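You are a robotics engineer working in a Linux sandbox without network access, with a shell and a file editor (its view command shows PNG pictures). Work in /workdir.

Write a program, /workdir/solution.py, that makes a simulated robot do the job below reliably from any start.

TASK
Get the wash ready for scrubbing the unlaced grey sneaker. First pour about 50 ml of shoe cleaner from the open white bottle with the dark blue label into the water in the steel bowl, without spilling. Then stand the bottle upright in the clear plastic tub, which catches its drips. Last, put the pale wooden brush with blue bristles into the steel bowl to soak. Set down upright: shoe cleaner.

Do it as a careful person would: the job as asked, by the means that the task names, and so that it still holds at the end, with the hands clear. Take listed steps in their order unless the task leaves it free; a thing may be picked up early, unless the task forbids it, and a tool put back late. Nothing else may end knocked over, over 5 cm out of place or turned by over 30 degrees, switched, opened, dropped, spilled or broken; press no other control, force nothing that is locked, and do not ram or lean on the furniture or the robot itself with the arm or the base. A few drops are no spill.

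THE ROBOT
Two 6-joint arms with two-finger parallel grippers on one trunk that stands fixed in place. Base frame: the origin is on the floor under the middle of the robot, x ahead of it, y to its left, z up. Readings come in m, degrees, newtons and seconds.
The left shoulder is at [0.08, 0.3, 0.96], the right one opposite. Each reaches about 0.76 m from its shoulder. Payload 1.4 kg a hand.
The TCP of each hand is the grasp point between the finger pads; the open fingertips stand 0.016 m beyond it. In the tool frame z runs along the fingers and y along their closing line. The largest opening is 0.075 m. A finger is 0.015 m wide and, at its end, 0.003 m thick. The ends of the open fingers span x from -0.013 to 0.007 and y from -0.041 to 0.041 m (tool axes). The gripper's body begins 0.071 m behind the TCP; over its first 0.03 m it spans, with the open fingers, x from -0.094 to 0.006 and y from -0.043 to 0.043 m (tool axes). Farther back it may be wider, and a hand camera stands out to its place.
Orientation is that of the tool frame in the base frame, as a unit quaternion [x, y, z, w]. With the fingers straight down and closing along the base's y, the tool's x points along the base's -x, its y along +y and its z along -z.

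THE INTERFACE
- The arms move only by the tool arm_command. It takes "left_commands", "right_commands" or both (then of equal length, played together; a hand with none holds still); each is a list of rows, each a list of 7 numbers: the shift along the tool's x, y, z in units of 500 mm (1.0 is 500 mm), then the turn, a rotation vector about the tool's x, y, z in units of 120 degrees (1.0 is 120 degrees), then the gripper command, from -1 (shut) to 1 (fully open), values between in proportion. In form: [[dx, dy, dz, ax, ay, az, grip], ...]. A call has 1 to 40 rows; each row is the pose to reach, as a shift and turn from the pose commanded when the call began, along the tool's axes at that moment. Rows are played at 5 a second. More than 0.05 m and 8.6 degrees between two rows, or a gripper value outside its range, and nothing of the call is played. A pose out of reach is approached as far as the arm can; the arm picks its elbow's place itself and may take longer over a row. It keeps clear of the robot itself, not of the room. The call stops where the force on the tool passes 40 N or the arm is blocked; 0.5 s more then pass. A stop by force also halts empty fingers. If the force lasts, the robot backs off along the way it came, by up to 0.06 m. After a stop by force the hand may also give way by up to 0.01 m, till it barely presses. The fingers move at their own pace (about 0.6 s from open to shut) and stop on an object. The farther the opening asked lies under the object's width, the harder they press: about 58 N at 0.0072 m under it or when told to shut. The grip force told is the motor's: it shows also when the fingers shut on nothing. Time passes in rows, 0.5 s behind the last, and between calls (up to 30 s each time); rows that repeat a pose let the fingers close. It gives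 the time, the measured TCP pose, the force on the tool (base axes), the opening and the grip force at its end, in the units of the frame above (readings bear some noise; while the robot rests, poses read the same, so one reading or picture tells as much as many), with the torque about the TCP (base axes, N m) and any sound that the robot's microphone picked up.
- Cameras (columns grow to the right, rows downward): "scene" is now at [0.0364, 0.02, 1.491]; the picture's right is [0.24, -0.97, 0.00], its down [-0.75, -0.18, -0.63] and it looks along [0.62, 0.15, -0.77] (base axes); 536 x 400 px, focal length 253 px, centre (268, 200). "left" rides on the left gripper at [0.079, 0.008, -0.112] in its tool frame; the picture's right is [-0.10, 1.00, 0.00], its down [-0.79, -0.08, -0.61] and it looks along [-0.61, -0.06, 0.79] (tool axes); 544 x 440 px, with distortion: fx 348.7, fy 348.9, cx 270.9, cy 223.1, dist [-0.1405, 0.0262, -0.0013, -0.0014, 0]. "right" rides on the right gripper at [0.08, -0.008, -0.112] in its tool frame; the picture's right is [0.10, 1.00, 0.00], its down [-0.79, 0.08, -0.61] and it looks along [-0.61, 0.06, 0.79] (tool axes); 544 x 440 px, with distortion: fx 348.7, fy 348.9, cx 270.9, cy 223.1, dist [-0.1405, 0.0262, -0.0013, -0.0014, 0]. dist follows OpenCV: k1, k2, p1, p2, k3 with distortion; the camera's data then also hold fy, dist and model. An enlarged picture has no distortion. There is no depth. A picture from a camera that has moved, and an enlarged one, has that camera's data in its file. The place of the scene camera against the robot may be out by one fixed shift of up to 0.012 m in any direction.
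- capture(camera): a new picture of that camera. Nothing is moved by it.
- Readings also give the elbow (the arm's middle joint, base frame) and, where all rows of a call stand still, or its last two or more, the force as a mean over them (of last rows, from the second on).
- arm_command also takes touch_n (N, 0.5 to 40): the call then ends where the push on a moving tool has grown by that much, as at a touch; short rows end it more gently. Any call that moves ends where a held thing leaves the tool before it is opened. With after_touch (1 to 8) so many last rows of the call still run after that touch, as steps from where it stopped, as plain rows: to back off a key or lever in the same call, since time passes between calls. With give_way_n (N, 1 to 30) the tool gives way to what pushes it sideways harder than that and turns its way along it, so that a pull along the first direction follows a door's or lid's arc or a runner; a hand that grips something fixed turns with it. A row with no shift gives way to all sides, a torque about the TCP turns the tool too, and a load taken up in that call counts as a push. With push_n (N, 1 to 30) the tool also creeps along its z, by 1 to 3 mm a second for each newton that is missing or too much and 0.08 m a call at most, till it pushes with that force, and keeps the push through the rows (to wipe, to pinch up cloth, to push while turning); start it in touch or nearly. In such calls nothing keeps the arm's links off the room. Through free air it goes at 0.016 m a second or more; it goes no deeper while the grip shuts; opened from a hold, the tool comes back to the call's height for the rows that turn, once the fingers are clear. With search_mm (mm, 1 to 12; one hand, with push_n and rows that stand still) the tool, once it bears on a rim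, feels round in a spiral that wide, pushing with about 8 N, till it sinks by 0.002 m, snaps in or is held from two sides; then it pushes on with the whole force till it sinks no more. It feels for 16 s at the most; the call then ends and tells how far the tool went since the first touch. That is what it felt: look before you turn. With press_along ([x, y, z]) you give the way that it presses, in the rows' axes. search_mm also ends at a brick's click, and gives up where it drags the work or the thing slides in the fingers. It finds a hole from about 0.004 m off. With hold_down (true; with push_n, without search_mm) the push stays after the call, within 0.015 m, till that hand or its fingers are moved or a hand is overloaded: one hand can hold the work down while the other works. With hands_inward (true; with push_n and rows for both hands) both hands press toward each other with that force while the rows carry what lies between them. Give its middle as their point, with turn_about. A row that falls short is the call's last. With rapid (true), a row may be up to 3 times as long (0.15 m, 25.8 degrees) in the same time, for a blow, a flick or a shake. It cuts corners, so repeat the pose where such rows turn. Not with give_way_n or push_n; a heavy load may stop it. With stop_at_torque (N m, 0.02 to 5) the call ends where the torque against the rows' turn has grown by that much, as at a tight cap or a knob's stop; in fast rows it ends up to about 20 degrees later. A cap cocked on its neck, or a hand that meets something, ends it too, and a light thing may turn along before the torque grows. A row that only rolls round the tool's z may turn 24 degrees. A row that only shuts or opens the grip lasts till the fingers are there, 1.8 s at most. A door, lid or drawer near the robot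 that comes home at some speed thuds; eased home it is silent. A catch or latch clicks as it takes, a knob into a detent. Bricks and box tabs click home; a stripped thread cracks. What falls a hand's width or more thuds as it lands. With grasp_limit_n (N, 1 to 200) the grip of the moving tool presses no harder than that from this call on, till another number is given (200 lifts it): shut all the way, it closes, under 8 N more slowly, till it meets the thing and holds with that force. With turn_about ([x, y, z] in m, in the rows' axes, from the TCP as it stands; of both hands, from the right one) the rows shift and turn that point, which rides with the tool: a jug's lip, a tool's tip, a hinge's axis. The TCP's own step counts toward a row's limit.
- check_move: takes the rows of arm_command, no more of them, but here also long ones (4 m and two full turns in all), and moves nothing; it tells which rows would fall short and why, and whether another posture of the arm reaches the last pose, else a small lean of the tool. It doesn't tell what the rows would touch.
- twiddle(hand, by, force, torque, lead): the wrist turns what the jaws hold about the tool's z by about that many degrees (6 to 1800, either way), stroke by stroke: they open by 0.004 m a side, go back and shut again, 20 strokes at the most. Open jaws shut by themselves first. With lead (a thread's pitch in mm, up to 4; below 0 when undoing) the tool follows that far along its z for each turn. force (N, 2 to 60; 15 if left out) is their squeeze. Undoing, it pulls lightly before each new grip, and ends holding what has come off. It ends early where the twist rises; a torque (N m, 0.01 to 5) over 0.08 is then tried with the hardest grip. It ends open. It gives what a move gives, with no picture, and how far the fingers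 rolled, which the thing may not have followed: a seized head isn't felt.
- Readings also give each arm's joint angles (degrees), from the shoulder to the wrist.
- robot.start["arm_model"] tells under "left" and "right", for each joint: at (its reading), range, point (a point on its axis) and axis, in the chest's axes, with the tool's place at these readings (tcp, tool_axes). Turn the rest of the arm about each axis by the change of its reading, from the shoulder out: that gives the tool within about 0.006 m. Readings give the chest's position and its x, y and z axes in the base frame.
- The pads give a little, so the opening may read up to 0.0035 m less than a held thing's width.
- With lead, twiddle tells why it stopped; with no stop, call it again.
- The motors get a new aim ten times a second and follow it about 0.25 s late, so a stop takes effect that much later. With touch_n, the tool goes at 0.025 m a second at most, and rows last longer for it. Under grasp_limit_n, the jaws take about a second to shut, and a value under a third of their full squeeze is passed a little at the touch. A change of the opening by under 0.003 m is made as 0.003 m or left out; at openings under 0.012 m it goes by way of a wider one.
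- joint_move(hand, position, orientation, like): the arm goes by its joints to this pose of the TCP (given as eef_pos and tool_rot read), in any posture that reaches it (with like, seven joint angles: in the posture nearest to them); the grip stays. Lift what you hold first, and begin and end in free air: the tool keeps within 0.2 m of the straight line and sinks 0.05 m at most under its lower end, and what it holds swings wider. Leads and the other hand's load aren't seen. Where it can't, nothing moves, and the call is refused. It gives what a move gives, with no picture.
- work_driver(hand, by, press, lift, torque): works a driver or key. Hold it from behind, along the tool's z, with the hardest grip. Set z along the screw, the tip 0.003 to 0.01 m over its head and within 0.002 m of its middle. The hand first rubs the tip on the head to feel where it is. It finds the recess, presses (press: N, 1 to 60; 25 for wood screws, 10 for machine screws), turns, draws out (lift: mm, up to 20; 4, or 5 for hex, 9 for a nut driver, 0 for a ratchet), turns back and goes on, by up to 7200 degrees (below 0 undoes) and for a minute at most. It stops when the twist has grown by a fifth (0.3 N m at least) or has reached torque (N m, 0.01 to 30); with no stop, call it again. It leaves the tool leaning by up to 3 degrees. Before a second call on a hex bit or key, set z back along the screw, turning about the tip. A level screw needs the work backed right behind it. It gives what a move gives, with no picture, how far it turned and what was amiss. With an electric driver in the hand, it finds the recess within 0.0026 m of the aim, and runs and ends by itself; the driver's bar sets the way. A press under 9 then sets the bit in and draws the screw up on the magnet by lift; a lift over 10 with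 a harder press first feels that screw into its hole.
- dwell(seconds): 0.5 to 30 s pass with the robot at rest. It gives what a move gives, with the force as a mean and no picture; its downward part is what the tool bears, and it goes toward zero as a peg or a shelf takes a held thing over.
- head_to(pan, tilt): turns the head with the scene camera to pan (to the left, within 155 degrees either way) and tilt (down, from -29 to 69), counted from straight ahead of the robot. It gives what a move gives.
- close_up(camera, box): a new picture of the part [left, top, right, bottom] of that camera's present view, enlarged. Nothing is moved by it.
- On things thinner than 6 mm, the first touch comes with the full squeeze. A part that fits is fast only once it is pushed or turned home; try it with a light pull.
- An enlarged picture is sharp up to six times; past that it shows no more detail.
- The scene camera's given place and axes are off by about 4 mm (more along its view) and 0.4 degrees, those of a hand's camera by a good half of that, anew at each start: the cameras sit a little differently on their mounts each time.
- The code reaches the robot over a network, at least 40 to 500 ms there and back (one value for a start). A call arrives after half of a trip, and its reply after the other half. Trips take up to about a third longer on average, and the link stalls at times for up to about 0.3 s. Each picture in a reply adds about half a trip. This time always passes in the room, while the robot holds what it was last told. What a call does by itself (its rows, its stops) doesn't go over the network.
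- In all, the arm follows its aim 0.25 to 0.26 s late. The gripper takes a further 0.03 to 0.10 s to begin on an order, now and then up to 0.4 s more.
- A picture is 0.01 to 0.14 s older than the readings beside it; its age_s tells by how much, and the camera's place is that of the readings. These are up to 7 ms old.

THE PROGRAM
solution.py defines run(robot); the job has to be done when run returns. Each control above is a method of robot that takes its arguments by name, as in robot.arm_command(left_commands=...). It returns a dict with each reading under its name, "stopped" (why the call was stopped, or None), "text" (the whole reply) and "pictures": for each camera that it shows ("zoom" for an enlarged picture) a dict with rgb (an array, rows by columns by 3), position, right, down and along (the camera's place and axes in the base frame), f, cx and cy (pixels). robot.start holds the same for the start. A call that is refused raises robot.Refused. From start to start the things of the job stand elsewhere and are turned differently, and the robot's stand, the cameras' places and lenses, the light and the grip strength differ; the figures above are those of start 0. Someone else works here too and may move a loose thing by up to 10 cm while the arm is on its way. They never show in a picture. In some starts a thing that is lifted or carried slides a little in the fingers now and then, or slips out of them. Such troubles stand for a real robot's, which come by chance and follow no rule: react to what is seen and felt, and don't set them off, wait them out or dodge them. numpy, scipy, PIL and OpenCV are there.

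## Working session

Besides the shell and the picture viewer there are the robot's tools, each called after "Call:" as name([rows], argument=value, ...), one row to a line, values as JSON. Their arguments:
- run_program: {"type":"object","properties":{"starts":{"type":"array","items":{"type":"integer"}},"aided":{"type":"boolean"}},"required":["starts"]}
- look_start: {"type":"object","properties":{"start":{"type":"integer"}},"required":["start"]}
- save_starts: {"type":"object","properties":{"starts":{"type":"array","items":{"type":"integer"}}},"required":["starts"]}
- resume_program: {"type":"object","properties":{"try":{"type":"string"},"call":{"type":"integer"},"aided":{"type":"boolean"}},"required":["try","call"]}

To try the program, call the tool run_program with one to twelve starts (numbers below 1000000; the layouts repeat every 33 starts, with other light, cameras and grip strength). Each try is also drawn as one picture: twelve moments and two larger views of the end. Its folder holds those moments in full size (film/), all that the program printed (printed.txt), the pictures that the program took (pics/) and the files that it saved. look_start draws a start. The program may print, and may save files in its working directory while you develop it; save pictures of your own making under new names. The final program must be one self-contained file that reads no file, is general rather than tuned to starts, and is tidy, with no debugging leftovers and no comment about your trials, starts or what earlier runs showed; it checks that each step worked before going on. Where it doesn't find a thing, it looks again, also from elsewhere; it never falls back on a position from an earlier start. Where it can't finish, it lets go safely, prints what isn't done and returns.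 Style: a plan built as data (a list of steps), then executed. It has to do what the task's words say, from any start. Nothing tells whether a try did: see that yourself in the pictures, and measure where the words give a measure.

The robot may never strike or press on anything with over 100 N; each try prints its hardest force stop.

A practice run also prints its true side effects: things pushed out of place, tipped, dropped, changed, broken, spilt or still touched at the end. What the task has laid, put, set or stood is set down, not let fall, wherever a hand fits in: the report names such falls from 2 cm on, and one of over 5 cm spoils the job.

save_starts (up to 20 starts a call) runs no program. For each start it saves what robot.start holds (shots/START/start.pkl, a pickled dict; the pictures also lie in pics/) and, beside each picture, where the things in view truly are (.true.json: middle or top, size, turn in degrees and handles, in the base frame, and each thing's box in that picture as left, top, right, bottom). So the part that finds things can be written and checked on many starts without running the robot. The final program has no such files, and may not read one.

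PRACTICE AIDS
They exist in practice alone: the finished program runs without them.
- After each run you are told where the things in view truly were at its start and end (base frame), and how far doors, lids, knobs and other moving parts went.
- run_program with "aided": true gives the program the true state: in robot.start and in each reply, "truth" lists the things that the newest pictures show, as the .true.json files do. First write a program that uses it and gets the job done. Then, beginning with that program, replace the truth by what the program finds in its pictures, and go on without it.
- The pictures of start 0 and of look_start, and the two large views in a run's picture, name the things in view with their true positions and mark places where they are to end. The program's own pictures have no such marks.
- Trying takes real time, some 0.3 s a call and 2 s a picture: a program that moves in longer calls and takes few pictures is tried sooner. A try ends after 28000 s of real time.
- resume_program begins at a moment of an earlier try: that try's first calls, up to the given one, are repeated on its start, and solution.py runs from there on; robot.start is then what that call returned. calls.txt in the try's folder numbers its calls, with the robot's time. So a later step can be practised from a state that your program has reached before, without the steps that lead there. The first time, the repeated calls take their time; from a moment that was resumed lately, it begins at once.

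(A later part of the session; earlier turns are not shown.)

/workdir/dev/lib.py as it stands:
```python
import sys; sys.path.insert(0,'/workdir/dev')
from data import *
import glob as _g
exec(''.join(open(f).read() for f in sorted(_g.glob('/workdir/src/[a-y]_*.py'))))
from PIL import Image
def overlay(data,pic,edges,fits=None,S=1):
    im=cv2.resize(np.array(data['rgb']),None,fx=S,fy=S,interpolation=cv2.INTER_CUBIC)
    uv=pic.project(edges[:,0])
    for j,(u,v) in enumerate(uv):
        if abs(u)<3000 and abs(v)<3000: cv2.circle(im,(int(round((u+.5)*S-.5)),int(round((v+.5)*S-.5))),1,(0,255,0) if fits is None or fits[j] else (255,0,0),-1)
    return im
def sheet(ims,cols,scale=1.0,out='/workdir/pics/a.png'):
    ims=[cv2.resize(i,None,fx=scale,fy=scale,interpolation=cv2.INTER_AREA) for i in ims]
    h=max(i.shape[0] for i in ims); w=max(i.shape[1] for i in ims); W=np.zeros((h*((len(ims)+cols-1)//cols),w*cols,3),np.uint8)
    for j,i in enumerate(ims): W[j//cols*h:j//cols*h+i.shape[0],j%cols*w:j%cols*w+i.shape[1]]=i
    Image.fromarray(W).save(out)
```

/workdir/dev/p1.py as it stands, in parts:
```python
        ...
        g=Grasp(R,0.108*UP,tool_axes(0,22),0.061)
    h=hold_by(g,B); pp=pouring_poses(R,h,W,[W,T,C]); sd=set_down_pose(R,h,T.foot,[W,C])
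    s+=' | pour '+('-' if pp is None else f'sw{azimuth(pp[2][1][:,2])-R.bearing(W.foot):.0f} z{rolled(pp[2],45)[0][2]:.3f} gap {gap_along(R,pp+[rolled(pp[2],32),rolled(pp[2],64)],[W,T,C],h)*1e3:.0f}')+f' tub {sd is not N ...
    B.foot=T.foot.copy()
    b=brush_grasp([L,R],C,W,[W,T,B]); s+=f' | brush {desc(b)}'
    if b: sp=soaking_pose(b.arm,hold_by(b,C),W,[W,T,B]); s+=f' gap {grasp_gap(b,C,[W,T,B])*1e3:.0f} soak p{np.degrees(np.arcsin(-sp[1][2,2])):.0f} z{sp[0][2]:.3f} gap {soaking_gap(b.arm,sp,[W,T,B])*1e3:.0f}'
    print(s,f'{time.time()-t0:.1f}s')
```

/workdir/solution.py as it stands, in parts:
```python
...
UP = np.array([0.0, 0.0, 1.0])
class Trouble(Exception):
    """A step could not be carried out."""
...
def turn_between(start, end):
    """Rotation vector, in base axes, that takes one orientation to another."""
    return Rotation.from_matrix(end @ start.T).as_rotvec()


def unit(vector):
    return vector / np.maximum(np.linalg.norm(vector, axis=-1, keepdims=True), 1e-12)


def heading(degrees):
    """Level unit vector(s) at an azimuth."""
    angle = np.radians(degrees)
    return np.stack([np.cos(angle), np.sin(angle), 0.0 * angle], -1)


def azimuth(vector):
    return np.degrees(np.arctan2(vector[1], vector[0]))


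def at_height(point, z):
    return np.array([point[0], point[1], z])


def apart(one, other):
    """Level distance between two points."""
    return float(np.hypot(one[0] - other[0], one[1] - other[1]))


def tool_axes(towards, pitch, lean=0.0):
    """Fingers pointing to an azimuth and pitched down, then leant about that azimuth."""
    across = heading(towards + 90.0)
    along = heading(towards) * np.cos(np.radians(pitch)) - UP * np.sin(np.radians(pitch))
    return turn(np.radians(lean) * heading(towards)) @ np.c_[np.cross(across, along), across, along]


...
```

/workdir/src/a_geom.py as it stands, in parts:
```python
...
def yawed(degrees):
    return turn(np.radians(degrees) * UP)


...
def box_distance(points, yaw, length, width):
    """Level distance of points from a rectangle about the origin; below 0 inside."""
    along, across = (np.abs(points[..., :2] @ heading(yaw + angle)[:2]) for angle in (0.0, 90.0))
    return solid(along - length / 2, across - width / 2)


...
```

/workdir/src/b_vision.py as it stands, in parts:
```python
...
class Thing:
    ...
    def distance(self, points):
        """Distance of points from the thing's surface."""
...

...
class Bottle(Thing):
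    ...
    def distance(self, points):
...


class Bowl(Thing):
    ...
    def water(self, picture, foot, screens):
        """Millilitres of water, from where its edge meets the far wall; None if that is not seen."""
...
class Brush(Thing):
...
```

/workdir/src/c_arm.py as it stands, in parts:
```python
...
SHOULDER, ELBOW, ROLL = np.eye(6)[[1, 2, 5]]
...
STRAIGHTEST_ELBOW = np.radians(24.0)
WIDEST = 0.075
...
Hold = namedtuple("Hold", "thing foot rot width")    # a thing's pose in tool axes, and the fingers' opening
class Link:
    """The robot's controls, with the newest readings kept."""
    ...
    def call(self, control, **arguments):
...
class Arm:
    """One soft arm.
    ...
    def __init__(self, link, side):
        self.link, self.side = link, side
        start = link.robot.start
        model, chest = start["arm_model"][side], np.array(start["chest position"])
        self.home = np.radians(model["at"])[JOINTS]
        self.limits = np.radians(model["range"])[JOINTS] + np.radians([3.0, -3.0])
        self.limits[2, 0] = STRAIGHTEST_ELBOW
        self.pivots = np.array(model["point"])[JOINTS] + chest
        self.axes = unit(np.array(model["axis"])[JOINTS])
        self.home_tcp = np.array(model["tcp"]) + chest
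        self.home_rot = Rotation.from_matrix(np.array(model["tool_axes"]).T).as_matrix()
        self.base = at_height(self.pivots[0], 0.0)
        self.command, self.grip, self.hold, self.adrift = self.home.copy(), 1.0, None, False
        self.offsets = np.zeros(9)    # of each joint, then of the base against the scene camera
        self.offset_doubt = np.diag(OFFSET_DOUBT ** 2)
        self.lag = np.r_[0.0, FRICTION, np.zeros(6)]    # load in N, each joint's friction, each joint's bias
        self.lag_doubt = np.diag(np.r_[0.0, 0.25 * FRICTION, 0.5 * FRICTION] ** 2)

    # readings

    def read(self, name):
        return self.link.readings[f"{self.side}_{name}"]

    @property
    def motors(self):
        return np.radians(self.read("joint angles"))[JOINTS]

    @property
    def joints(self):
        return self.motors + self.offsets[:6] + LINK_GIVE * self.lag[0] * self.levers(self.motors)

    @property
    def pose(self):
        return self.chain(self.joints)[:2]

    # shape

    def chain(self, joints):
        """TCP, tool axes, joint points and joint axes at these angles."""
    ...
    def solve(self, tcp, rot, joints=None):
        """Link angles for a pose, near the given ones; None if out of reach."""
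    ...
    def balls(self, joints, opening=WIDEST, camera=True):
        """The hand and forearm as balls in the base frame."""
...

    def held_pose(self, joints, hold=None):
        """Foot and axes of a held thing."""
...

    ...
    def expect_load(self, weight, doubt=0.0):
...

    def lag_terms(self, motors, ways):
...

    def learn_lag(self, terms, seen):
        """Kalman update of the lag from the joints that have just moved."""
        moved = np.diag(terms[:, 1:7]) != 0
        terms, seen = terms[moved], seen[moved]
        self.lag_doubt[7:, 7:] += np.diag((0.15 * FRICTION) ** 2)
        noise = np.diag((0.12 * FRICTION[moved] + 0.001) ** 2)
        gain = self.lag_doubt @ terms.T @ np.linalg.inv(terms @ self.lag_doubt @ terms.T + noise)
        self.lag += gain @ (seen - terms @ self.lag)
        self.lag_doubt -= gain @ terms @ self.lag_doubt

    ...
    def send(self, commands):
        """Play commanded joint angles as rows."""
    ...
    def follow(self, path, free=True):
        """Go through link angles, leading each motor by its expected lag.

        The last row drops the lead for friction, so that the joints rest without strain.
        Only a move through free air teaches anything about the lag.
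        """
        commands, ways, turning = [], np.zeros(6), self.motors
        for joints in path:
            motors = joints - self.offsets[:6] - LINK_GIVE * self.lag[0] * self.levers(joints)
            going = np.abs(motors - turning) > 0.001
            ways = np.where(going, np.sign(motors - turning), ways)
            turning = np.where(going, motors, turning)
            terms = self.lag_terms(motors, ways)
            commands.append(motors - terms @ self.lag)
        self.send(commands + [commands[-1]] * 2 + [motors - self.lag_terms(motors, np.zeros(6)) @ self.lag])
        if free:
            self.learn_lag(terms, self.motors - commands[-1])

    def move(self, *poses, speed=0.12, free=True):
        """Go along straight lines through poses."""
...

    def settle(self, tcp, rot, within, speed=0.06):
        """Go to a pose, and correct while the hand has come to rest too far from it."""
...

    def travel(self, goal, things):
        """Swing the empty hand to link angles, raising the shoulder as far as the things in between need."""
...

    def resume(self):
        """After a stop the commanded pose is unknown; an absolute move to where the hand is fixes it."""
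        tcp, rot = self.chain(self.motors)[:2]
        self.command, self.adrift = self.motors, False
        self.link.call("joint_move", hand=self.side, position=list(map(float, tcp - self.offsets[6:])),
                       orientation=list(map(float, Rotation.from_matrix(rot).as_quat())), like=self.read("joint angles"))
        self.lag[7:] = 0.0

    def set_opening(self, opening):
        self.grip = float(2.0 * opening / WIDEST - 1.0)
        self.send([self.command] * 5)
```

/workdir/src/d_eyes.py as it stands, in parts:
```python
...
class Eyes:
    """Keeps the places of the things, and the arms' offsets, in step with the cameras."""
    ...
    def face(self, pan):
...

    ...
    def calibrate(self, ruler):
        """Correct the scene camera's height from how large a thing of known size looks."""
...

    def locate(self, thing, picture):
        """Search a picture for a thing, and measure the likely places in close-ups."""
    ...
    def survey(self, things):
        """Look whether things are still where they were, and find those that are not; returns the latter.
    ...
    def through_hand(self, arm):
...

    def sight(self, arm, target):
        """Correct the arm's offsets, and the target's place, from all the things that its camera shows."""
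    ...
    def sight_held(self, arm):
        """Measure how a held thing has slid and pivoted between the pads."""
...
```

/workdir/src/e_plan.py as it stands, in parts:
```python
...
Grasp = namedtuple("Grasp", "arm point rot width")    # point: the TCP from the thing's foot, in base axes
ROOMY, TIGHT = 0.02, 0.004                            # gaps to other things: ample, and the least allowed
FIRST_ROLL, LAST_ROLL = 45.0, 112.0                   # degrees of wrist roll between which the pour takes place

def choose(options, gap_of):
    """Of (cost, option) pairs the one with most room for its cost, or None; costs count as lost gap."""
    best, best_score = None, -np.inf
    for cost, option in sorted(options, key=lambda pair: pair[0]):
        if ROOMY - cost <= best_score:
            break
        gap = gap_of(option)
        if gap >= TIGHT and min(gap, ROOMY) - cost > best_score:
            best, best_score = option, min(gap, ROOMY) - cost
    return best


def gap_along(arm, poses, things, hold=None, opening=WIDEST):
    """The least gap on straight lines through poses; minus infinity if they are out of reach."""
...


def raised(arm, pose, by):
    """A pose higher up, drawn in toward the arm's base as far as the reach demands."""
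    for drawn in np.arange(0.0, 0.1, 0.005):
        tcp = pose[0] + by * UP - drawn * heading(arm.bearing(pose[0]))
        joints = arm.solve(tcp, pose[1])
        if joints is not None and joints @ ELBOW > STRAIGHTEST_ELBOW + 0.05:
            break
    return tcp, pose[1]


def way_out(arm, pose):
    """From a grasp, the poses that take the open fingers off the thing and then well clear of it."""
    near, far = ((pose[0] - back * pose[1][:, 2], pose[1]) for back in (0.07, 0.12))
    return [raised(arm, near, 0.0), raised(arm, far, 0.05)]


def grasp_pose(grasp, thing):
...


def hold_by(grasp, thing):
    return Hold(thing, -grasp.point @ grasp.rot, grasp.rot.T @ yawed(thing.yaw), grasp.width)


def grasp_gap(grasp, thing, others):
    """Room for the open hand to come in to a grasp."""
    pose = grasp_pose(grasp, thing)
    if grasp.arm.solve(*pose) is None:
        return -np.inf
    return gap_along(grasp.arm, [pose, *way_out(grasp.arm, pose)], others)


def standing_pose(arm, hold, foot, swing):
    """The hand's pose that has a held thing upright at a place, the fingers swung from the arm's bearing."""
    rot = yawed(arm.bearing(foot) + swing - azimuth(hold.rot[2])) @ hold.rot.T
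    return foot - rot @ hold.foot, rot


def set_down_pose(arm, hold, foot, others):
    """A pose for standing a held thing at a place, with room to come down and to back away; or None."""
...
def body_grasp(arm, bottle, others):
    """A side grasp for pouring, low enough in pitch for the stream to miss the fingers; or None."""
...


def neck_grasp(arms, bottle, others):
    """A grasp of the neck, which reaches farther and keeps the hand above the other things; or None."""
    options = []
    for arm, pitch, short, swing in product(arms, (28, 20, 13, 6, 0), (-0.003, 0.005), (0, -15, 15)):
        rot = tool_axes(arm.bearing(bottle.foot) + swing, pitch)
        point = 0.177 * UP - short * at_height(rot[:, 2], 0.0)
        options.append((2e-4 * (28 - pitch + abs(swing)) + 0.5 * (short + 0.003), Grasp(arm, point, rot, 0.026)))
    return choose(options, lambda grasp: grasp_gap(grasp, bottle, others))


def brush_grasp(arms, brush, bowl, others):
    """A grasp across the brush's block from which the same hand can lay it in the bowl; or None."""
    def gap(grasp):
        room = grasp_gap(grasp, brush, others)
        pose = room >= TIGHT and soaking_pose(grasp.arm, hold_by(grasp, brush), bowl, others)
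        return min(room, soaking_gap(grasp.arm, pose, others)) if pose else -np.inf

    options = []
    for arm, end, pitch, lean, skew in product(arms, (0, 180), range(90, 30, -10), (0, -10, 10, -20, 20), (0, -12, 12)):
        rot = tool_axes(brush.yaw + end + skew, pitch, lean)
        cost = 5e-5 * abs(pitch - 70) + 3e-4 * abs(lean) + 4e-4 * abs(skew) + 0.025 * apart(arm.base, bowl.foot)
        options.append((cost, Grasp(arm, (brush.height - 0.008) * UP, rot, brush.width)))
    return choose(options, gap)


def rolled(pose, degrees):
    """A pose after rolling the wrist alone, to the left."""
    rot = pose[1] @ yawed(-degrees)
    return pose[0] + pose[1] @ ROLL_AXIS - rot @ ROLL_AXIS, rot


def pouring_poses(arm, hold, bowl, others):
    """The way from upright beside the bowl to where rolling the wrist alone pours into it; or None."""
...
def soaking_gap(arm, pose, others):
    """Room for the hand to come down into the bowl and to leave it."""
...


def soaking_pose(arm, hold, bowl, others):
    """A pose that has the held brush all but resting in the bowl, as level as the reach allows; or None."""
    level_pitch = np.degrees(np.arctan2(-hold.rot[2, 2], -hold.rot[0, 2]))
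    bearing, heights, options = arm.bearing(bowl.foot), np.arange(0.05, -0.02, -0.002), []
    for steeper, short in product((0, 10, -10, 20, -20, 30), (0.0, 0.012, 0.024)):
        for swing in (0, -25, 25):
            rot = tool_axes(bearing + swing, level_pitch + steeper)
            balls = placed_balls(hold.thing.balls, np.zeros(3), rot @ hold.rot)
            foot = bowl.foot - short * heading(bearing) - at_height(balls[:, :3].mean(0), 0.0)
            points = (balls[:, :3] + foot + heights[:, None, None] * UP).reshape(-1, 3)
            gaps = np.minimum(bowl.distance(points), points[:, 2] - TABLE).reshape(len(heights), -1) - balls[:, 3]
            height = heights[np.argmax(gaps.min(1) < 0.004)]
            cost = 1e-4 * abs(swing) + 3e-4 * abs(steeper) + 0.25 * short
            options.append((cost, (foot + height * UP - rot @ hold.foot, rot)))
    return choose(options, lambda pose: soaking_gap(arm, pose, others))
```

```bash
cd /workdir; python3 - <<'E'
s=open('src/e_plan.py').read()
def rep(a,b,cnt=1):
    global s
    assert s.count(a)>=1,a
    s=s.replace(a,b)
rep('def choose(options, gap_of):','def choose(options, gap_of, least=TIGHT):')
rep('if gap >= TIGHT and min','if gap >= least and min')
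a=s.index('def raised'); b=s.index('def way_out')
s=s[:a]+'''def raised(arm, pose, by, spare=0.05):
    """A pose higher up, drawn in toward the arm's base until the elbow has some bend to spare."""
    for drawn in np.arange(0.0, 0.1, 0.003):
        tcp = pose[0] + by * UP - drawn * heading(arm.bearing(pose[0]))
        joints = arm.solve(tcp, pose[1])
        if joints is not None and joints @ ELBOW > STRAIGHTEST_ELBOW + spare:
            return tcp, pose[1]
    return pose[0] + by * UP, pose[1]


'''+s[b:]
a=s.index('def hold_by'); b=s.index('def grasp_gap')
s=s[:a]+'''def hold_at(pose, thing, width):
    """How a thing lies in a hand that shuts on it at this pose: centred, and square to the pads."""
    tcp, rot = pose
    across, up = np.array([0.0, 1.0, 0.0]), unit(rot[2] * [1.0, 0.0, 1.0])
    ahead = np.cross(across, up)
    foot = ((thing.foot - tcp) @ rot @ ahead) * ahead + (thing.foot - tcp)[2] * up
    return Hold(thing, foot, np.c_[ahead, across, up], width)


'''+s[b:]
rep('''    rot = yawed(arm.bearing(foot) + swing - azimuth(hold.rot[2])) @ hold.rot.T''','''    rot = yawed(arm.bearing(foot) + swing) @ hold.rot.T''')
rep('''(28, 20, 13, 6, 0), (-0.003, 0.005), (0, -15, 15)''','''(28, 20, 14, 10, 5, 0), (-0.003, 0.004, 0.009), (0, -15, 15)''')
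a=s.index('def brush_grasp'); b=s.index('def rolled')
s=s[:a]+'''def brush_grasp(arms, brush, others, bowl=None):
    """A grasp across the brush's block; given a bowl, one from which that hand can lay it in. Or None."""
    def gap(grasp):
        room = grasp_gap(grasp, brush, others)
        if bowl is None or room < TIGHT:
            return room
        pose = soaking_pose(grasp.arm, hold_at(grasp_pose(grasp, brush), brush, grasp.width), bowl, others)
        return min(room, soaking_gap(grasp.arm, pose, others)) if pose else -np.inf

    options = []
    for arm, end, pitch, lean, skew in product(arms, (0, 180), range(90, 30, -10), (0, -10, 10, -20, 20), (0, -12, 12)):
        rot = tool_axes(brush.yaw + end + skew, pitch, lean)
        cost = 5e-5 * abs(pitch - 70) + 3e-4 * abs(lean) + 4e-4 * abs(skew) + 0.025 * apart(arm.base, (bowl or brush).foot)
        options.append((cost, Grasp(arm, (brush.height - 0.008) * UP, rot, brush.width)))
    return choose(options, gap)


def carrying_poses(arm, goal, others):
    """The way for a held thing to a pose, no higher than the things in between need; or None."""
    now = raised(arm, arm.pose, 0.0, 0.0)
    options = [(0.08 * by, [now, raised(arm, now, by), raised(arm, goal, max(0.0, now[0][2] + by - goal[0][2]), 0.0), goal])
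               for by in (0.0, 0.02, 0.04, 0.065, 0.09)]
    return choose(options, lambda poses: gap_along(arm, poses, others, arm.hold), least=-0.01)


def free_places(bare, thing, others):
    """Places on bare table with room for a thing."""
    room = cv2.distanceTransform(cv2.medianBlur(np.uint8(bare), 3), cv2.DIST_L2, 5) * CELL
    reach = (np.linalg.norm(thing.balls[:, :2], axis=1) + thing.balls[:, 3]).max()
    places = GRID[::5, ::5][room[::5, ::5] > reach + 0.008]
    for other in others:
        places = places[other.distance(places + 0.7 * other.height * UP) > reach + 0.03]
    return places


'''+s[b:]
rep('(0, 10, -10, 20, -20, 30), (0.0, 0.012, 0.024)','(0, 10, -10, 20, -20), (0.0, 0.008)')
rep('3e-4 * abs(steeper) + 0.25 * short','3e-4 * abs(steeper) + 0.4 * short')
rep('np.arange(0.05, -0.02, -0.002)','np.arange(0.06, -0.02, -0.002)')
open('src/e_plan.py','w').write(s)

s=open('src/c_arm.py').read()
rep('''self.send(commands + [commands[-1]] * 2 + [motors - self.lag_terms(motors, np.zeros(6)) @ self.lag])''','''self.send(commands + [commands[-1]] * 2 + [self.resting(motors)])''')
rep('''    def learn_lag(self''','''    def resting(self, motors):
        """The command that bears the load at these angles and strains against nothing else."""
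        return motors - self.lag_terms(motors, np.zeros(6)) @ self.lag

    def learn_lag(self''')
a=s.index('    def resume(self)')
s=s[:a]+'''    def resume(self):
        """After a stop the commanded pose is unknown; an absolute move on the spot fixes it."""
        self.command, self.adrift = np.clip(self.resting(self.motors), *self.limits.T), False
        tcp, rot = self.chain(self.command)[:2]
        self.link.call("joint_move", hand=self.side, position=list(map(float, tcp - self.offsets[6:])),
                       orientation=list(map(float, Rotation.from_matrix(rot).as_quat())), like=self.read("joint angles"))

    def set_opening(self, opening):
        self.grip = float(2.0 * opening / WIDEST - 1.0)
        self.send([self.command] * 5)

    def release(self, opening=WIDEST):
        """Hand the load over to what it stands on, and open."""
        self.expect_load(0.0)
        self.send(np.linspace(self.command, self.resting(self.motors), 6)[1:])
        self.hold = None
        self.set_opening(opening)
'''
open('src/c_arm.py','w').write(s)
E
cat > src/f_job.py <<'E'


# ---------------------------------------------------------------- the job

Step = namedtuple("Step", "goal action arguments back")    # back: how many steps to go back after trouble
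MOST_TROUBLES = 12
MILLILITRES_PER_DEGREE, DOSE_GROWTH = 12.0, 0.42           # of the bottle near level; log of a dose per degree


class Job:
    def __init__(self, robot):
        self.link = Link(robot)
        self.left, self.right = self.arms = Arm(self.link, "left"), Arm(self.link, "right")
        self.bottle, self.bowl, self.tub, self.brush = self.things = Bottle(), Bowl(), Tub(), Brush()
        self.eyes = Eyes(self.link, self.arms, self.things)
        self.shifting = False
        self.water_before, self.poured = None, 0.0

    def plan(self):
        return [
            Step("find the things", self.look_round, (), 0),
            Step("measure the right arm against them", self.measure, (self.right,), 0),
            Step("measure the left arm against them", self.measure, (self.left,), 0),
            Step("bring the bottle within reach", self.shift,
                 (self.bottle, self.pouring_grasp, self.neck_grasp, self.right, 0.68), 0),
            Step("take the bottle", self.take, (self.bottle, self.pouring_grasp), 1),
            Step("pour 50 ml of cleaner into the bowl", self.pour, (50.0,), 2),
            Step("stand the bottle in the tub", self.stand_in_tub, (), 3),
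            Step("bring the brush within reach", self.shift,
                 (self.brush, self.soaking_grasp, self.any_brush_grasp, self.left, 0.48), 0),
            Step("take the brush", self.take, (self.brush, self.soaking_grasp), 1),
            Step("put the brush into the bowl", self.soak, (), 2),
        ]

    # helpers

    def others(self, *apart_from):
        return [thing for thing in self.eyes.standing if thing not in apart_from]

    def carrier(self, thing):
        return next((arm for arm in self.arms if arm.hold and arm.hold.thing is thing), None)

    def pouring_grasp(self, bottle):
        return body_grasp(self.right, bottle, self.others(self.bottle))

    def neck_grasp(self, bottle):
        return neck_grasp(self.arms, bottle, self.others(self.bottle))

    def soaking_grasp(self, brush):
        return brush_grasp(self.arms, brush, self.others(self.brush), self.bowl)

    def any_brush_grasp(self, brush):
        return brush_grasp(self.arms, brush, self.others(self.brush))

    def expect_unmoved(self):
        for thing in self.eyes.survey(self.others()):
            raise Trouble(f"the {thing.name} has been moved")

    def expect_held(self, arm):
        if not arm.gripping:
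            raise Trouble(f"the {arm.hold.thing.name} has slipped from the fingers")

    def park(self, arm):
        """Take an empty hand out from among the things and out of the scene camera's view of them."""
        side = np.sign(arm.base[1])
        goal = arm.solve(arm.base + 0.275 * heading(23.0 * side) + 0.97 * UP, tool_axes(23.0 * side, 88.0))
        if np.abs(goal - arm.joints).max() > 0.1:
            if arm.among_things:
                arm.among_things = False
                arm.move(*way_out(arm, arm.pose), speed=0.08)
            arm.travel(goal, self.others())
        if arm.grip < 1.0:
            arm.set_opening(WIDEST)

    def overlook(self, arm, towards):
        """Hold an empty hand where its camera shows the table in a direction."""
        reach = min(apart(towards, arm.base) - 0.16, 0.56)
        bearing = arm.bearing(towards)
        arm.travel(arm.solve(arm.base + reach * heading(bearing) + (TABLE + 0.22) * UP, tool_axes(bearing, 55.0)), self.others())

    def carry(self, arm, goal):
        poses = carrying_poses(arm, goal, self.others())
        if poses is None:
            raise Trouble(f"there is no way for the {arm.hold.thing.name}")
        arm.move(*poses[1:])
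        self.expect_held(arm)

    def set_down(self, arm, pose):
        """Lower a held thing until the hand stops sinking, let go, and back away."""
        thing, (tcp, rot) = arm.hold.thing, pose
        arm.settle(*raised(arm, pose, max(0.012, arm.pose[0][2] - tcp[2]), 0.0), within=0.003)
        for depth in (0.01, 0.02, 0.03):
            arm.move(raised(arm, pose, -depth, 0.0), speed=0.05, free=False)
            if arm.pose[0][2] > tcp[2] - depth + 0.005:
                break
        foot, rot = arm.held_pose(arm.joints)
        thing.foot, thing.yaw = at_height(foot, TABLE), azimuth(rot[:, 0])
        arm.among_things = True
        arm.release()
        self.park(arm)

    # steps

    def look_round(self):
        """Find every thing that is in no hand; what is missing is looked for again from elsewhere."""
        def missing():
            return [thing for thing in self.things if thing.foot is None and not self.carrier(thing)]

        for arm in self.arms:
            if not arm.hold:
                self.park(arm)
        if self.eyes.view is None:
            self.eyes.face(3.0)
            self.eyes.calibrate(self.bowl)
        self.eyes.survey([thing for thing in self.things if not self.carrier(thing)])
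        for arm, aside in product(self.arms, (0.0, -0.2, 0.2)):
            if missing() and not arm.hold:
                self.overlook(arm, WORK_AREA + [0.1, aside, 0.0])
                picture = self.eyes.through_hand(arm)
                self.park(arm)
                for thing in missing():
                    self.eyes.locate(thing, picture)
        for thing in missing():
            raise Trouble(f"the {thing.name} is not to be seen")

    def measure(self, arm):
        self.overlook(arm, self.bottle.foot)
        self.eyes.sight(arm, self.bottle)
        self.park(arm)

    def shift(self, thing, working_grasp, first_grasp, worker, reach):
        """If no grasp fit for the work reaches a thing, first move it to a free place nearer the working arm."""
        if not self.carrier(thing):
            self.shifting = working_grasp(thing) is None
        if not self.shifting:
            return
        self.take(thing, first_grasp)
        arm, moved = self.carrier(thing), type(thing)()
        places = free_places(self.eyes.bare, thing, self.others())
        for place in sorted(places, key=lambda place: apart(place, thing.foot) + 3.0 * max(0.0, apart(place, worker.base) - reach))[:80]:
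            pose = set_down_pose(arm, arm.hold, place, self.others())
            if pose:
                moved.foot, moved.yaw = place, azimuth(pose[1] @ arm.hold.rot[:, 0])
                if working_grasp(moved):
                    break
        else:
            raise Trouble(f"there is no free place for the {thing.name}")
        self.carry(arm, raised(arm, pose, 0.025))
        self.set_down(arm, pose)
        self.shifting = False
        self.look_round()

    def take(self, thing, choose_grasp):
        if self.carrier(thing):
            return
        grasp = choose_grasp(thing)
        if grasp is None:
            raise Trouble(f"no grasp reaches the {thing.name}")
        arm = grasp.arm

        def pose():
            return raised(arm, grasp_pose(grasp, thing), 0.0, 0.0)

        arm.travel(arm.solve(*way_out(arm, pose())[1]), self.others())
        self.expect_unmoved()
        arm.among_things = True
        arm.move(way_out(arm, pose())[0])
        self.eyes.sight(arm, thing)
        arm.settle(*way_out(arm, pose())[0], within=0.004)
        arm.move(pose(), speed=0.06)
        arm.settle(*pose(), within=0.004)
        arm.set_opening(0.0)
        if abs(arm.read("width") - grasp.width) > 0.008:
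            raise Trouble(f"the fingers have missed the {thing.name}")
        arm.hold, arm.among_things = hold_at(arm.pose, thing, arm.read("width")), False
        arm.expect_load(thing.weight, 0.3 * thing.weight)
        arm.move(raised(arm, arm.pose, 0.025), speed=0.06)
        self.expect_held(arm)

    def pour(self, amount):
        if self.poured > amount - 4.0:
            return
        arm = self.right
        for stage in range(2):
            self.eyes.sight_held(arm)
            poses = pouring_poses(arm, arm.hold, self.bowl, self.others())
            if poses is None:
                raise Trouble("no pouring pose reaches the bowl")
            if stage == 0:
                self.carry(arm, poses[0])
                self.expect_unmoved()
        arm.move(*poses[1:])
        arm.settle(*poses[-1], within=0.006)
        leaning = arm.command
        try:
            self.dose(arm, leaning, amount)
        finally:
            if arm.gripping and not arm.adrift:
                arm.send(np.linspace(arm.command, leaning, 10)[1:])
                arm.move(poses[1], poses[0])

    def calm_water(self, last):
        """Millilitres in the bowl; ripples mislead, so a changed reading has to come twice."""
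        for _ in range(6):
            level = self.eyes.water(self.bowl)
            if level is not None and last is not None and abs(level - last) < 2.0:
                return level
            last = level
            self.link.call("dwell", seconds=0.8)
        raise Trouble("the water's level cannot be read")

    def dose(self, arm, leaning, amount):
        """Pour in short dips of the wrist, each as much deeper as the rise of the water calls for."""
        if self.water_before is None:
            self.water_before = self.calm_water(None)
        top, earlier = FIRST_ROLL + 10.0, self.poured
        while self.poured < amount - 3.0:
            if top > LAST_ROLL:
                raise Trouble("no more cleaner comes out")
            dip = top - FIRST_ROLL + np.array([-8, -7, -5, -3, -1, 0, 0, 0, 0, -2, -5] + [-8] * 9)
            arm.send(leaning - np.radians(dip)[:, None] * ROLL)
            self.expect_held(arm)
            dose = self.calm_water(self.water_before + self.poured) - self.water_before - self.poured
            self.poured += dose
            print("dip", round(top, 1), round(self.poured, 1))
            wanted = np.clip(amount - self.poured, 1.0, 12.0)
            if self.poured - earlier < 2.5:
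                top += 5.0 * wanted / 12.0
            else:
                top += dose / MILLILITRES_PER_DEGREE + np.clip(np.log(wanted / max(dose, 1.0)) / DOSE_GROWTH, -3.0, 2.5)

    def stand_in_tub(self):
        arm = self.right
        for stage in range(2):
            self.eyes.sight_held(arm)
            pose = set_down_pose(arm, arm.hold, at_height(self.tub.foot, TABLE + 0.002), self.others(self.tub))
            if pose is None:
                raise Trouble("the hand cannot reach the tub")
            if stage == 0:
                self.carry(arm, raised(arm, pose, 0.065, 0.0))
                self.expect_unmoved()
        self.set_down(arm, pose)
        self.look_round()
        if box_distance(self.bottle.foot - self.tub.foot, self.tub.yaw, self.tub.length, self.tub.width) > -0.035:
            raise Trouble("the bottle does not stand in the tub")

    def soak(self):
        arm = self.carrier(self.brush)
        for stage in range(2):
            self.eyes.sight_held(arm)
            pose = soaking_pose(arm, arm.hold, self.bowl, self.others())
            if pose is None:
                raise Trouble("the hand cannot reach into the bowl")
            if stage == 0:
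                self.carry(arm, raised(arm, pose, 0.1, 0.0))
                self.expect_unmoved()
        arm.settle(*raised(arm, pose, 0.08, 0.0), within=0.005)
        arm.move(pose, speed=0.06, free=False)
        self.expect_held(arm)
        self.brush.foot = None
        arm.release(0.06)
        arm.move(raised(arm, arm.pose, 0.1), speed=0.06)
        self.park(arm)

    # trouble

    def recover(self):
        """Free the hands of what they no longer hold, and look afresh."""
        for arm in self.arms:
            if arm.hold and not arm.gripping:
                arm.hold.thing.foot, arm.hold, arm.among_things = None, None, True
                arm.expect_load(0.0)
            if arm.adrift:
                arm.resume()
            if not arm.hold and arm.grip < 1.0:
                arm.set_opening(WIDEST)
        self.look_round()

    def let_go(self):
        """Stand whatever is still held on a free place, and take the hands away."""
        for arm in self.arms:
            if arm.gripping:
                places = sorted(free_places(self.eyes.bare, arm.hold.thing, self.others()), key=lambda place: apart(place, arm.pose[0]))
                pose = next(filter(None, (set_down_pose(arm, arm.hold, place, self.others()) for place in places)), None)
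                if pose:
                    self.carry(arm, raised(arm, pose, 0.025))
                    self.set_down(arm, pose)
            else:
                self.park(arm)


def run(robot):
    job = Job(robot)
    plan, index, troubles, shaken = job.plan(), 0, 0, False
    while index < len(plan) and troubles < MOST_TROUBLES:
        step = plan[index]
        try:
            if shaken:
                job.recover()
                index, shaken = index - step.back, False
                continue
            step.action(*step.arguments)
            index += 1
        except Trouble as trouble:
            print(f"Trouble while trying to {step.goal}: {trouble}.")
            troubles, shaken = troubles + 1, True
    if index == len(plan):
        print(f"Done: about {job.poured:.0f} ml poured, the bottle is in the tub, the brush is in the bowl.")
        return
    try:
        job.let_go()
    except Trouble as trouble:
        print(f"Trouble while letting go: {trouble}.")
    print("Not done: " + "; ".join(step.goal for step in plan[index:]) + ".")
E
python3 - <<'E'
s=open('/workdir/src/c_arm.py').read()
s=s.replace('''        self.command, self.grip, self.hold, self.adrift = self.home.copy(), 1.0, None, False
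''','''        self.command, self.grip, self.hold = self.home.copy(), 1.0, None
        self.adrift = self.among_things = False
''')
s=s.replace('''    # shape
''','''    @property
    def gripping(self):
        return self.hold is not None and self.read("width") > self.hold.width - 0.012

    # shape
''')
open('/workdir/src/c_arm.py','w').write(s)
s=open('/workdir/dev/p1.py').read()
s=s.replace("hold_by(g,B)","hold_at(grasp_pose(g,B),B,0.061)").replace("brush_grasp([L,R],C,W,[W,T,B])","brush_grasp([L,R],C,[W,T,B],W)").replace("hold_by(b,C)","hold_at(grasp_pose(b,C),C,0.041)")
open('/workdir/dev/p1.py','w').write(s)
E
cat > dev/log.py <<'E'

import pickle, builtins, time
np.set_printoptions(precision=4,suppress=True,linewidth=200)
LOG=[]; _T0=time.time()
_call=Link.call; _out=open('notes.txt','w')
def print(*a,**k): builtins.print(f'[{len(LOG)} {time.time()-_T0:.0f}s]',*a,**k,file=_out,flush=True)
_JOB=[]; TRUTH={}
NAMES={'shoe cleaner bottle':'bottle','steel bowl':'bowl','plastic tub':'tub','wooden block brush':'brush'}
def _state():
    if not _JOB: return None
    j=_JOB[0]
    return dict(things={k:(None if getattr(j,k).foot is None else getattr(j,k).foot.copy(),getattr(j,k).yaw) for k in NAMES.values()},raised=j.eyes.raised,
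        arms={a.side:dict(offsets=a.offsets.copy(),doubt=a.offset_doubt.copy(),lag=a.lag.copy(),command=a.command.copy(),pose=a.pose,hold=a.hold and (NAMES.get(a.hold.thing.name,'brush'),a.hold.foot,a.hold.rot,a.hold.width)) for a in j.arms})
def _logged(self,control,**k):
    st=_state()
    r=_call(self,control,**k)
    for t in r.get('truth',[]):
        n=NAMES.get(t['name'])
        if n:
            held=_JOB and _JOB[0].carrier(getattr(_JOB[0],n))
            if n in TRUTH and not held and np.linalg.norm(np.subtract(t['centre'],TRUTH[n]['centre']))>0.0025: print('TRUTH moved',n,TRUTH[n]['centre'],t['centre'],t.get('yaw'),t.get('tilt'))
            TRUTH[n]=t
    LOG.append((len(LOG)+1,control,{a:b for a,b in k.items() if 'commands' not in a},{a:b for a,b in r.items() if a!='text'},{a:b for a,b in self.readings.items() if a not in('pictures','text','truth')},st))
    if r['stopped']: print('STOP',r['stopped'])
    return r
Link.call=_logged
_init=Job.__init__
def _jinit(self,robot): _init(self,robot); _JOB.append(self)
Job.__init__=_jinit
def _trace(cls,name,after):
    f=getattr(cls,name)
    def g(self,*a,**k):
        try: r=f(self,*a,**k)
        except Trouble as t: print(name,'raised',t); raise
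        after(self,r,*a,**k); return r
    setattr(cls,name,g)
def _held(arm):
    h=arm.hold; n=NAMES.get(h.thing.name,'brush'); f,r=arm.held_pose(arm.joints); c=f+r[:,2]*h.thing.height/2
    s=f'{n} foot {(h.foot*1e3).round(1)} pitch {np.degrees(np.arctan2(-h.rot[2,2],-h.rot[0,2])):.1f} w {arm.read("width")} load {arm.lag[0]:.2f} tilt {np.degrees(np.arccos(min(1,r[2,2]))):.1f}'
    if n in TRUTH: s+=f' true tilt {TRUTH[n].get("tilt")} est-true {((c-TRUTH[n]["centre"]-_world())*1e3).round(0)}'
    return s
def _world():
    j=_JOB[0]; return at_height(j.bowl.foot,0)-at_height(TRUTH['bowl']['centre'],0) if 'bowl' in TRUTH and j.bowl.foot is not None else 0
_trace(Eyes,'sight',lambda s,r,arm,t: print('sight',arm.side,t.name,'offs',np.degrees(arm.offsets[:6]).round(1),(arm.offsets[6:]*1e3).round(0),'tcp-foot',((arm.pose[0]-t.foot)*1e3).round(0)))
_trace(Eyes,'sight_held',lambda s,r,arm: print('held',_held(arm)))
_trace(Eyes,'survey',lambda s,r,t: r and print('survey changed',[(x.name,x.foot) for x in r]))
_trace(Arm,'move',lambda s,r,*p,**k: print(' move',s.side,'err',((s.pose[0]-p[-1][0])*1e3).round(0),'rot',np.degrees(turn_between(p[-1][1],s.pose[1])).round(1),_held(s) if s.hold else ''))
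_trace(Arm,'set_opening',lambda s,r,o: print(' grip',s.side,o,s.read('width'),s.read('gripper_force')))
for _n in('measure','shift','take','pour','stand_in_tub','soak'): _trace(Job,_n,lambda s,r,*a,_n=_n: print('== done',_n))
_run=run
def run(robot):
    try: _run(robot)
    finally: pickle.dump((robot.start,LOG),open('log.pkl','wb'))
E
cat > dev/nopour.py <<'E'
def _dry(self,arm,leaning,amount):
    print('water',self.calm_water(None)); arm.send(leaning-np.radians([2,4,6,8,8,8])[:,None]*ROLL); self.poured=50.0
Job.dose=_dry
E
cat > build.sh <<'E'
#!/bin/sh
cd /workdir; cat src/[a-y]_*.py "$@" > solution.py; python3 -m py_compile solution.py
E
chmod +x build.sh; ./build.sh dev/nopour.py dev/log.py; cd dev; python3 p1.py | grep -E "^( 1| 6|12|26|31) "
```

```text
 1 R0.842 body - neck l p14 l0 gap 13 | pour sw0 z0.935 gap 13 tub True | brush l p76 l10 gap 12 soak p70 z0.803 gap 28 3.5s
 6 R0.749 body r p17 l0 gap 18 | pour sw0 z0.947 gap 16 tub True | brush l p49 l10 gap 14 soak p50 z0.798 gap 18 4.9s
12 R0.769 body - neck r p-0 l0 gap 29 | pour sw0 z0.935 gap 13 tub True | brush r p60 l0 gap 20 soak p50 z0.803 gap 23 1.0s
26 R0.770 body - neck l p14 l0 gap 25 | pour sw0 z0.935 gap 13 tub True | brush l p54 l-20 gap 7 soak p60 z0.798 gap 25 6.1s
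31 R0.782 body - neck r p-0 l0 gap 31 | pour sw-0 z0.935 gap 13 tub True | brush r p49 l-10 gap 14 soak p40 z0.803 gap 15 4.7s
```

```bash
cd /workdir && ls && wc -l src/*.py dev/*.py && cat build.sh && cat src/a_geom.py
```

```text
__pycache__
build.sh
dev
kin.py
mont.py
pics
runs
shots
solution.py
src
start0
   87 src/a_geom.py
  315 src/b_vision.py
  268 src/c_arm.py
  129 src/d_eyes.py
  181 src/e_plan.py
  314 src/f_job.py
   45 dev/base.py
   11 dev/data.py
   22 dev/e1.py
   38 dev/e2.py
   23 dev/e3.py
   20 dev/e4.py
   21 dev/e5.py
   32 dev/e6.py
   19 dev/e7.py
   20 dev/g1.py
   16 dev/g2.py
   16 dev/lib.py
   53 dev/log.py
    3 dev/nopour.py
   25 dev/p1.py
   20 dev/p2.py
   15 dev/v1.py
   31 dev/v2.py
   33 dev/v3.py
   50 dev/vis.py
   18 dev/w1.py
   21 dev/w2.py
 1846 total
#!/bin/sh
cd /workdir; cat src/[a-y]_*.py "$@" > solution.py; python3 -m py_compile solution.py
"""Pour shoe cleaner into the bowl, stand the bottle in the tub, and put the brush in to soak."""
from collections import namedtuple
from itertools import product

import cv2
import numpy as np
from scipy.spatial.transform import Rotation

UP = np.array([0.0, 0.0, 1.0])


class Trouble(Exception):
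    """A step could not be carried out."""


# ---------------------------------------------------------------- geometry

def turn(vector):
    """Rotation matrix of a rotation vector (radians)."""
    return cv2.Rodrigues(np.asarray(vector, float))[0]


def turn_between(start, end):
    """Rotation vector, in base axes, that takes one orientation to another."""
    return Rotation.from_matrix(end @ start.T).as_rotvec()


def yawed(degrees):
    return turn(np.radians(degrees) * UP)


def unit(vector):
    return vector / np.maximum(np.linalg.norm(vector, axis=-1, keepdims=True), 1e-12)


def heading(degrees):
    """Level unit vector(s) at an azimuth."""
    angle = np.radians(degrees)
    return np.stack([np.cos(angle), np.sin(angle), 0.0 * angle], -1)


def azimuth(vector):
    return np.degrees(np.arctan2(vector[1], vector[0]))


def at_height(point, z):
    return np.array([point[0], point[1], z])


def apart(one, other):
    """Level distance between two points."""
    return float(np.hypot(one[0] - other[0], one[1] - other[1]))


def tool_axes(towards, pitch, lean=0.0):
    """Fingers pointing to an azimuth and pitched down, then leant about that azimuth."""
    across = heading(towards + 90.0)
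    along = heading(towards) * np.cos(np.radians(pitch)) - UP * np.sin(np.radians(pitch))
    return turn(np.radians(lean) * heading(towards)) @ np.c_[np.cross(across, along), across, along]


def eased(count):
    """Fractions of a way, starting and ending gently."""
    return (1.0 - np.cos(np.pi * np.arange(1, count + 1) / count)) / 2.0


def solid(out, above):
    """Distance from a prism, given the distances beyond its side and its top; below 0 inside."""
    return np.hypot(np.maximum(out, 0.0), np.maximum(above, 0.0)) + np.minimum(np.maximum(out, above), 0.0)


def box_distance(points, yaw, length, width):
    """Level distance of points from a rectangle about the origin; below 0 inside."""
    along, across = (np.abs(points[..., :2] @ heading(yaw + angle)[:2]) for angle in (0.0, 90.0))
    return solid(along - length / 2, across - width / 2)


def placed_balls(balls, origin, rot):
    """Balls (x, y, z, radius) taken from their own frame to the one it is placed in."""
    return np.c_[balls[:, :3] @ rot.T + origin, balls[:, 3]]


def in_sight(eye, points, balls):
    """Which points no ball hides from the eye."""
    rays, centres = points - eye, balls[:, :3] - eye
    nearest = np.clip(rays @ centres.T / (rays ** 2).sum(1)[:, None], 0.0, 1.0)
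    return (np.linalg.norm(nearest[..., None] * rays[:, None] - centres, axis=-1) > balls[:, 3]).all(1)
```

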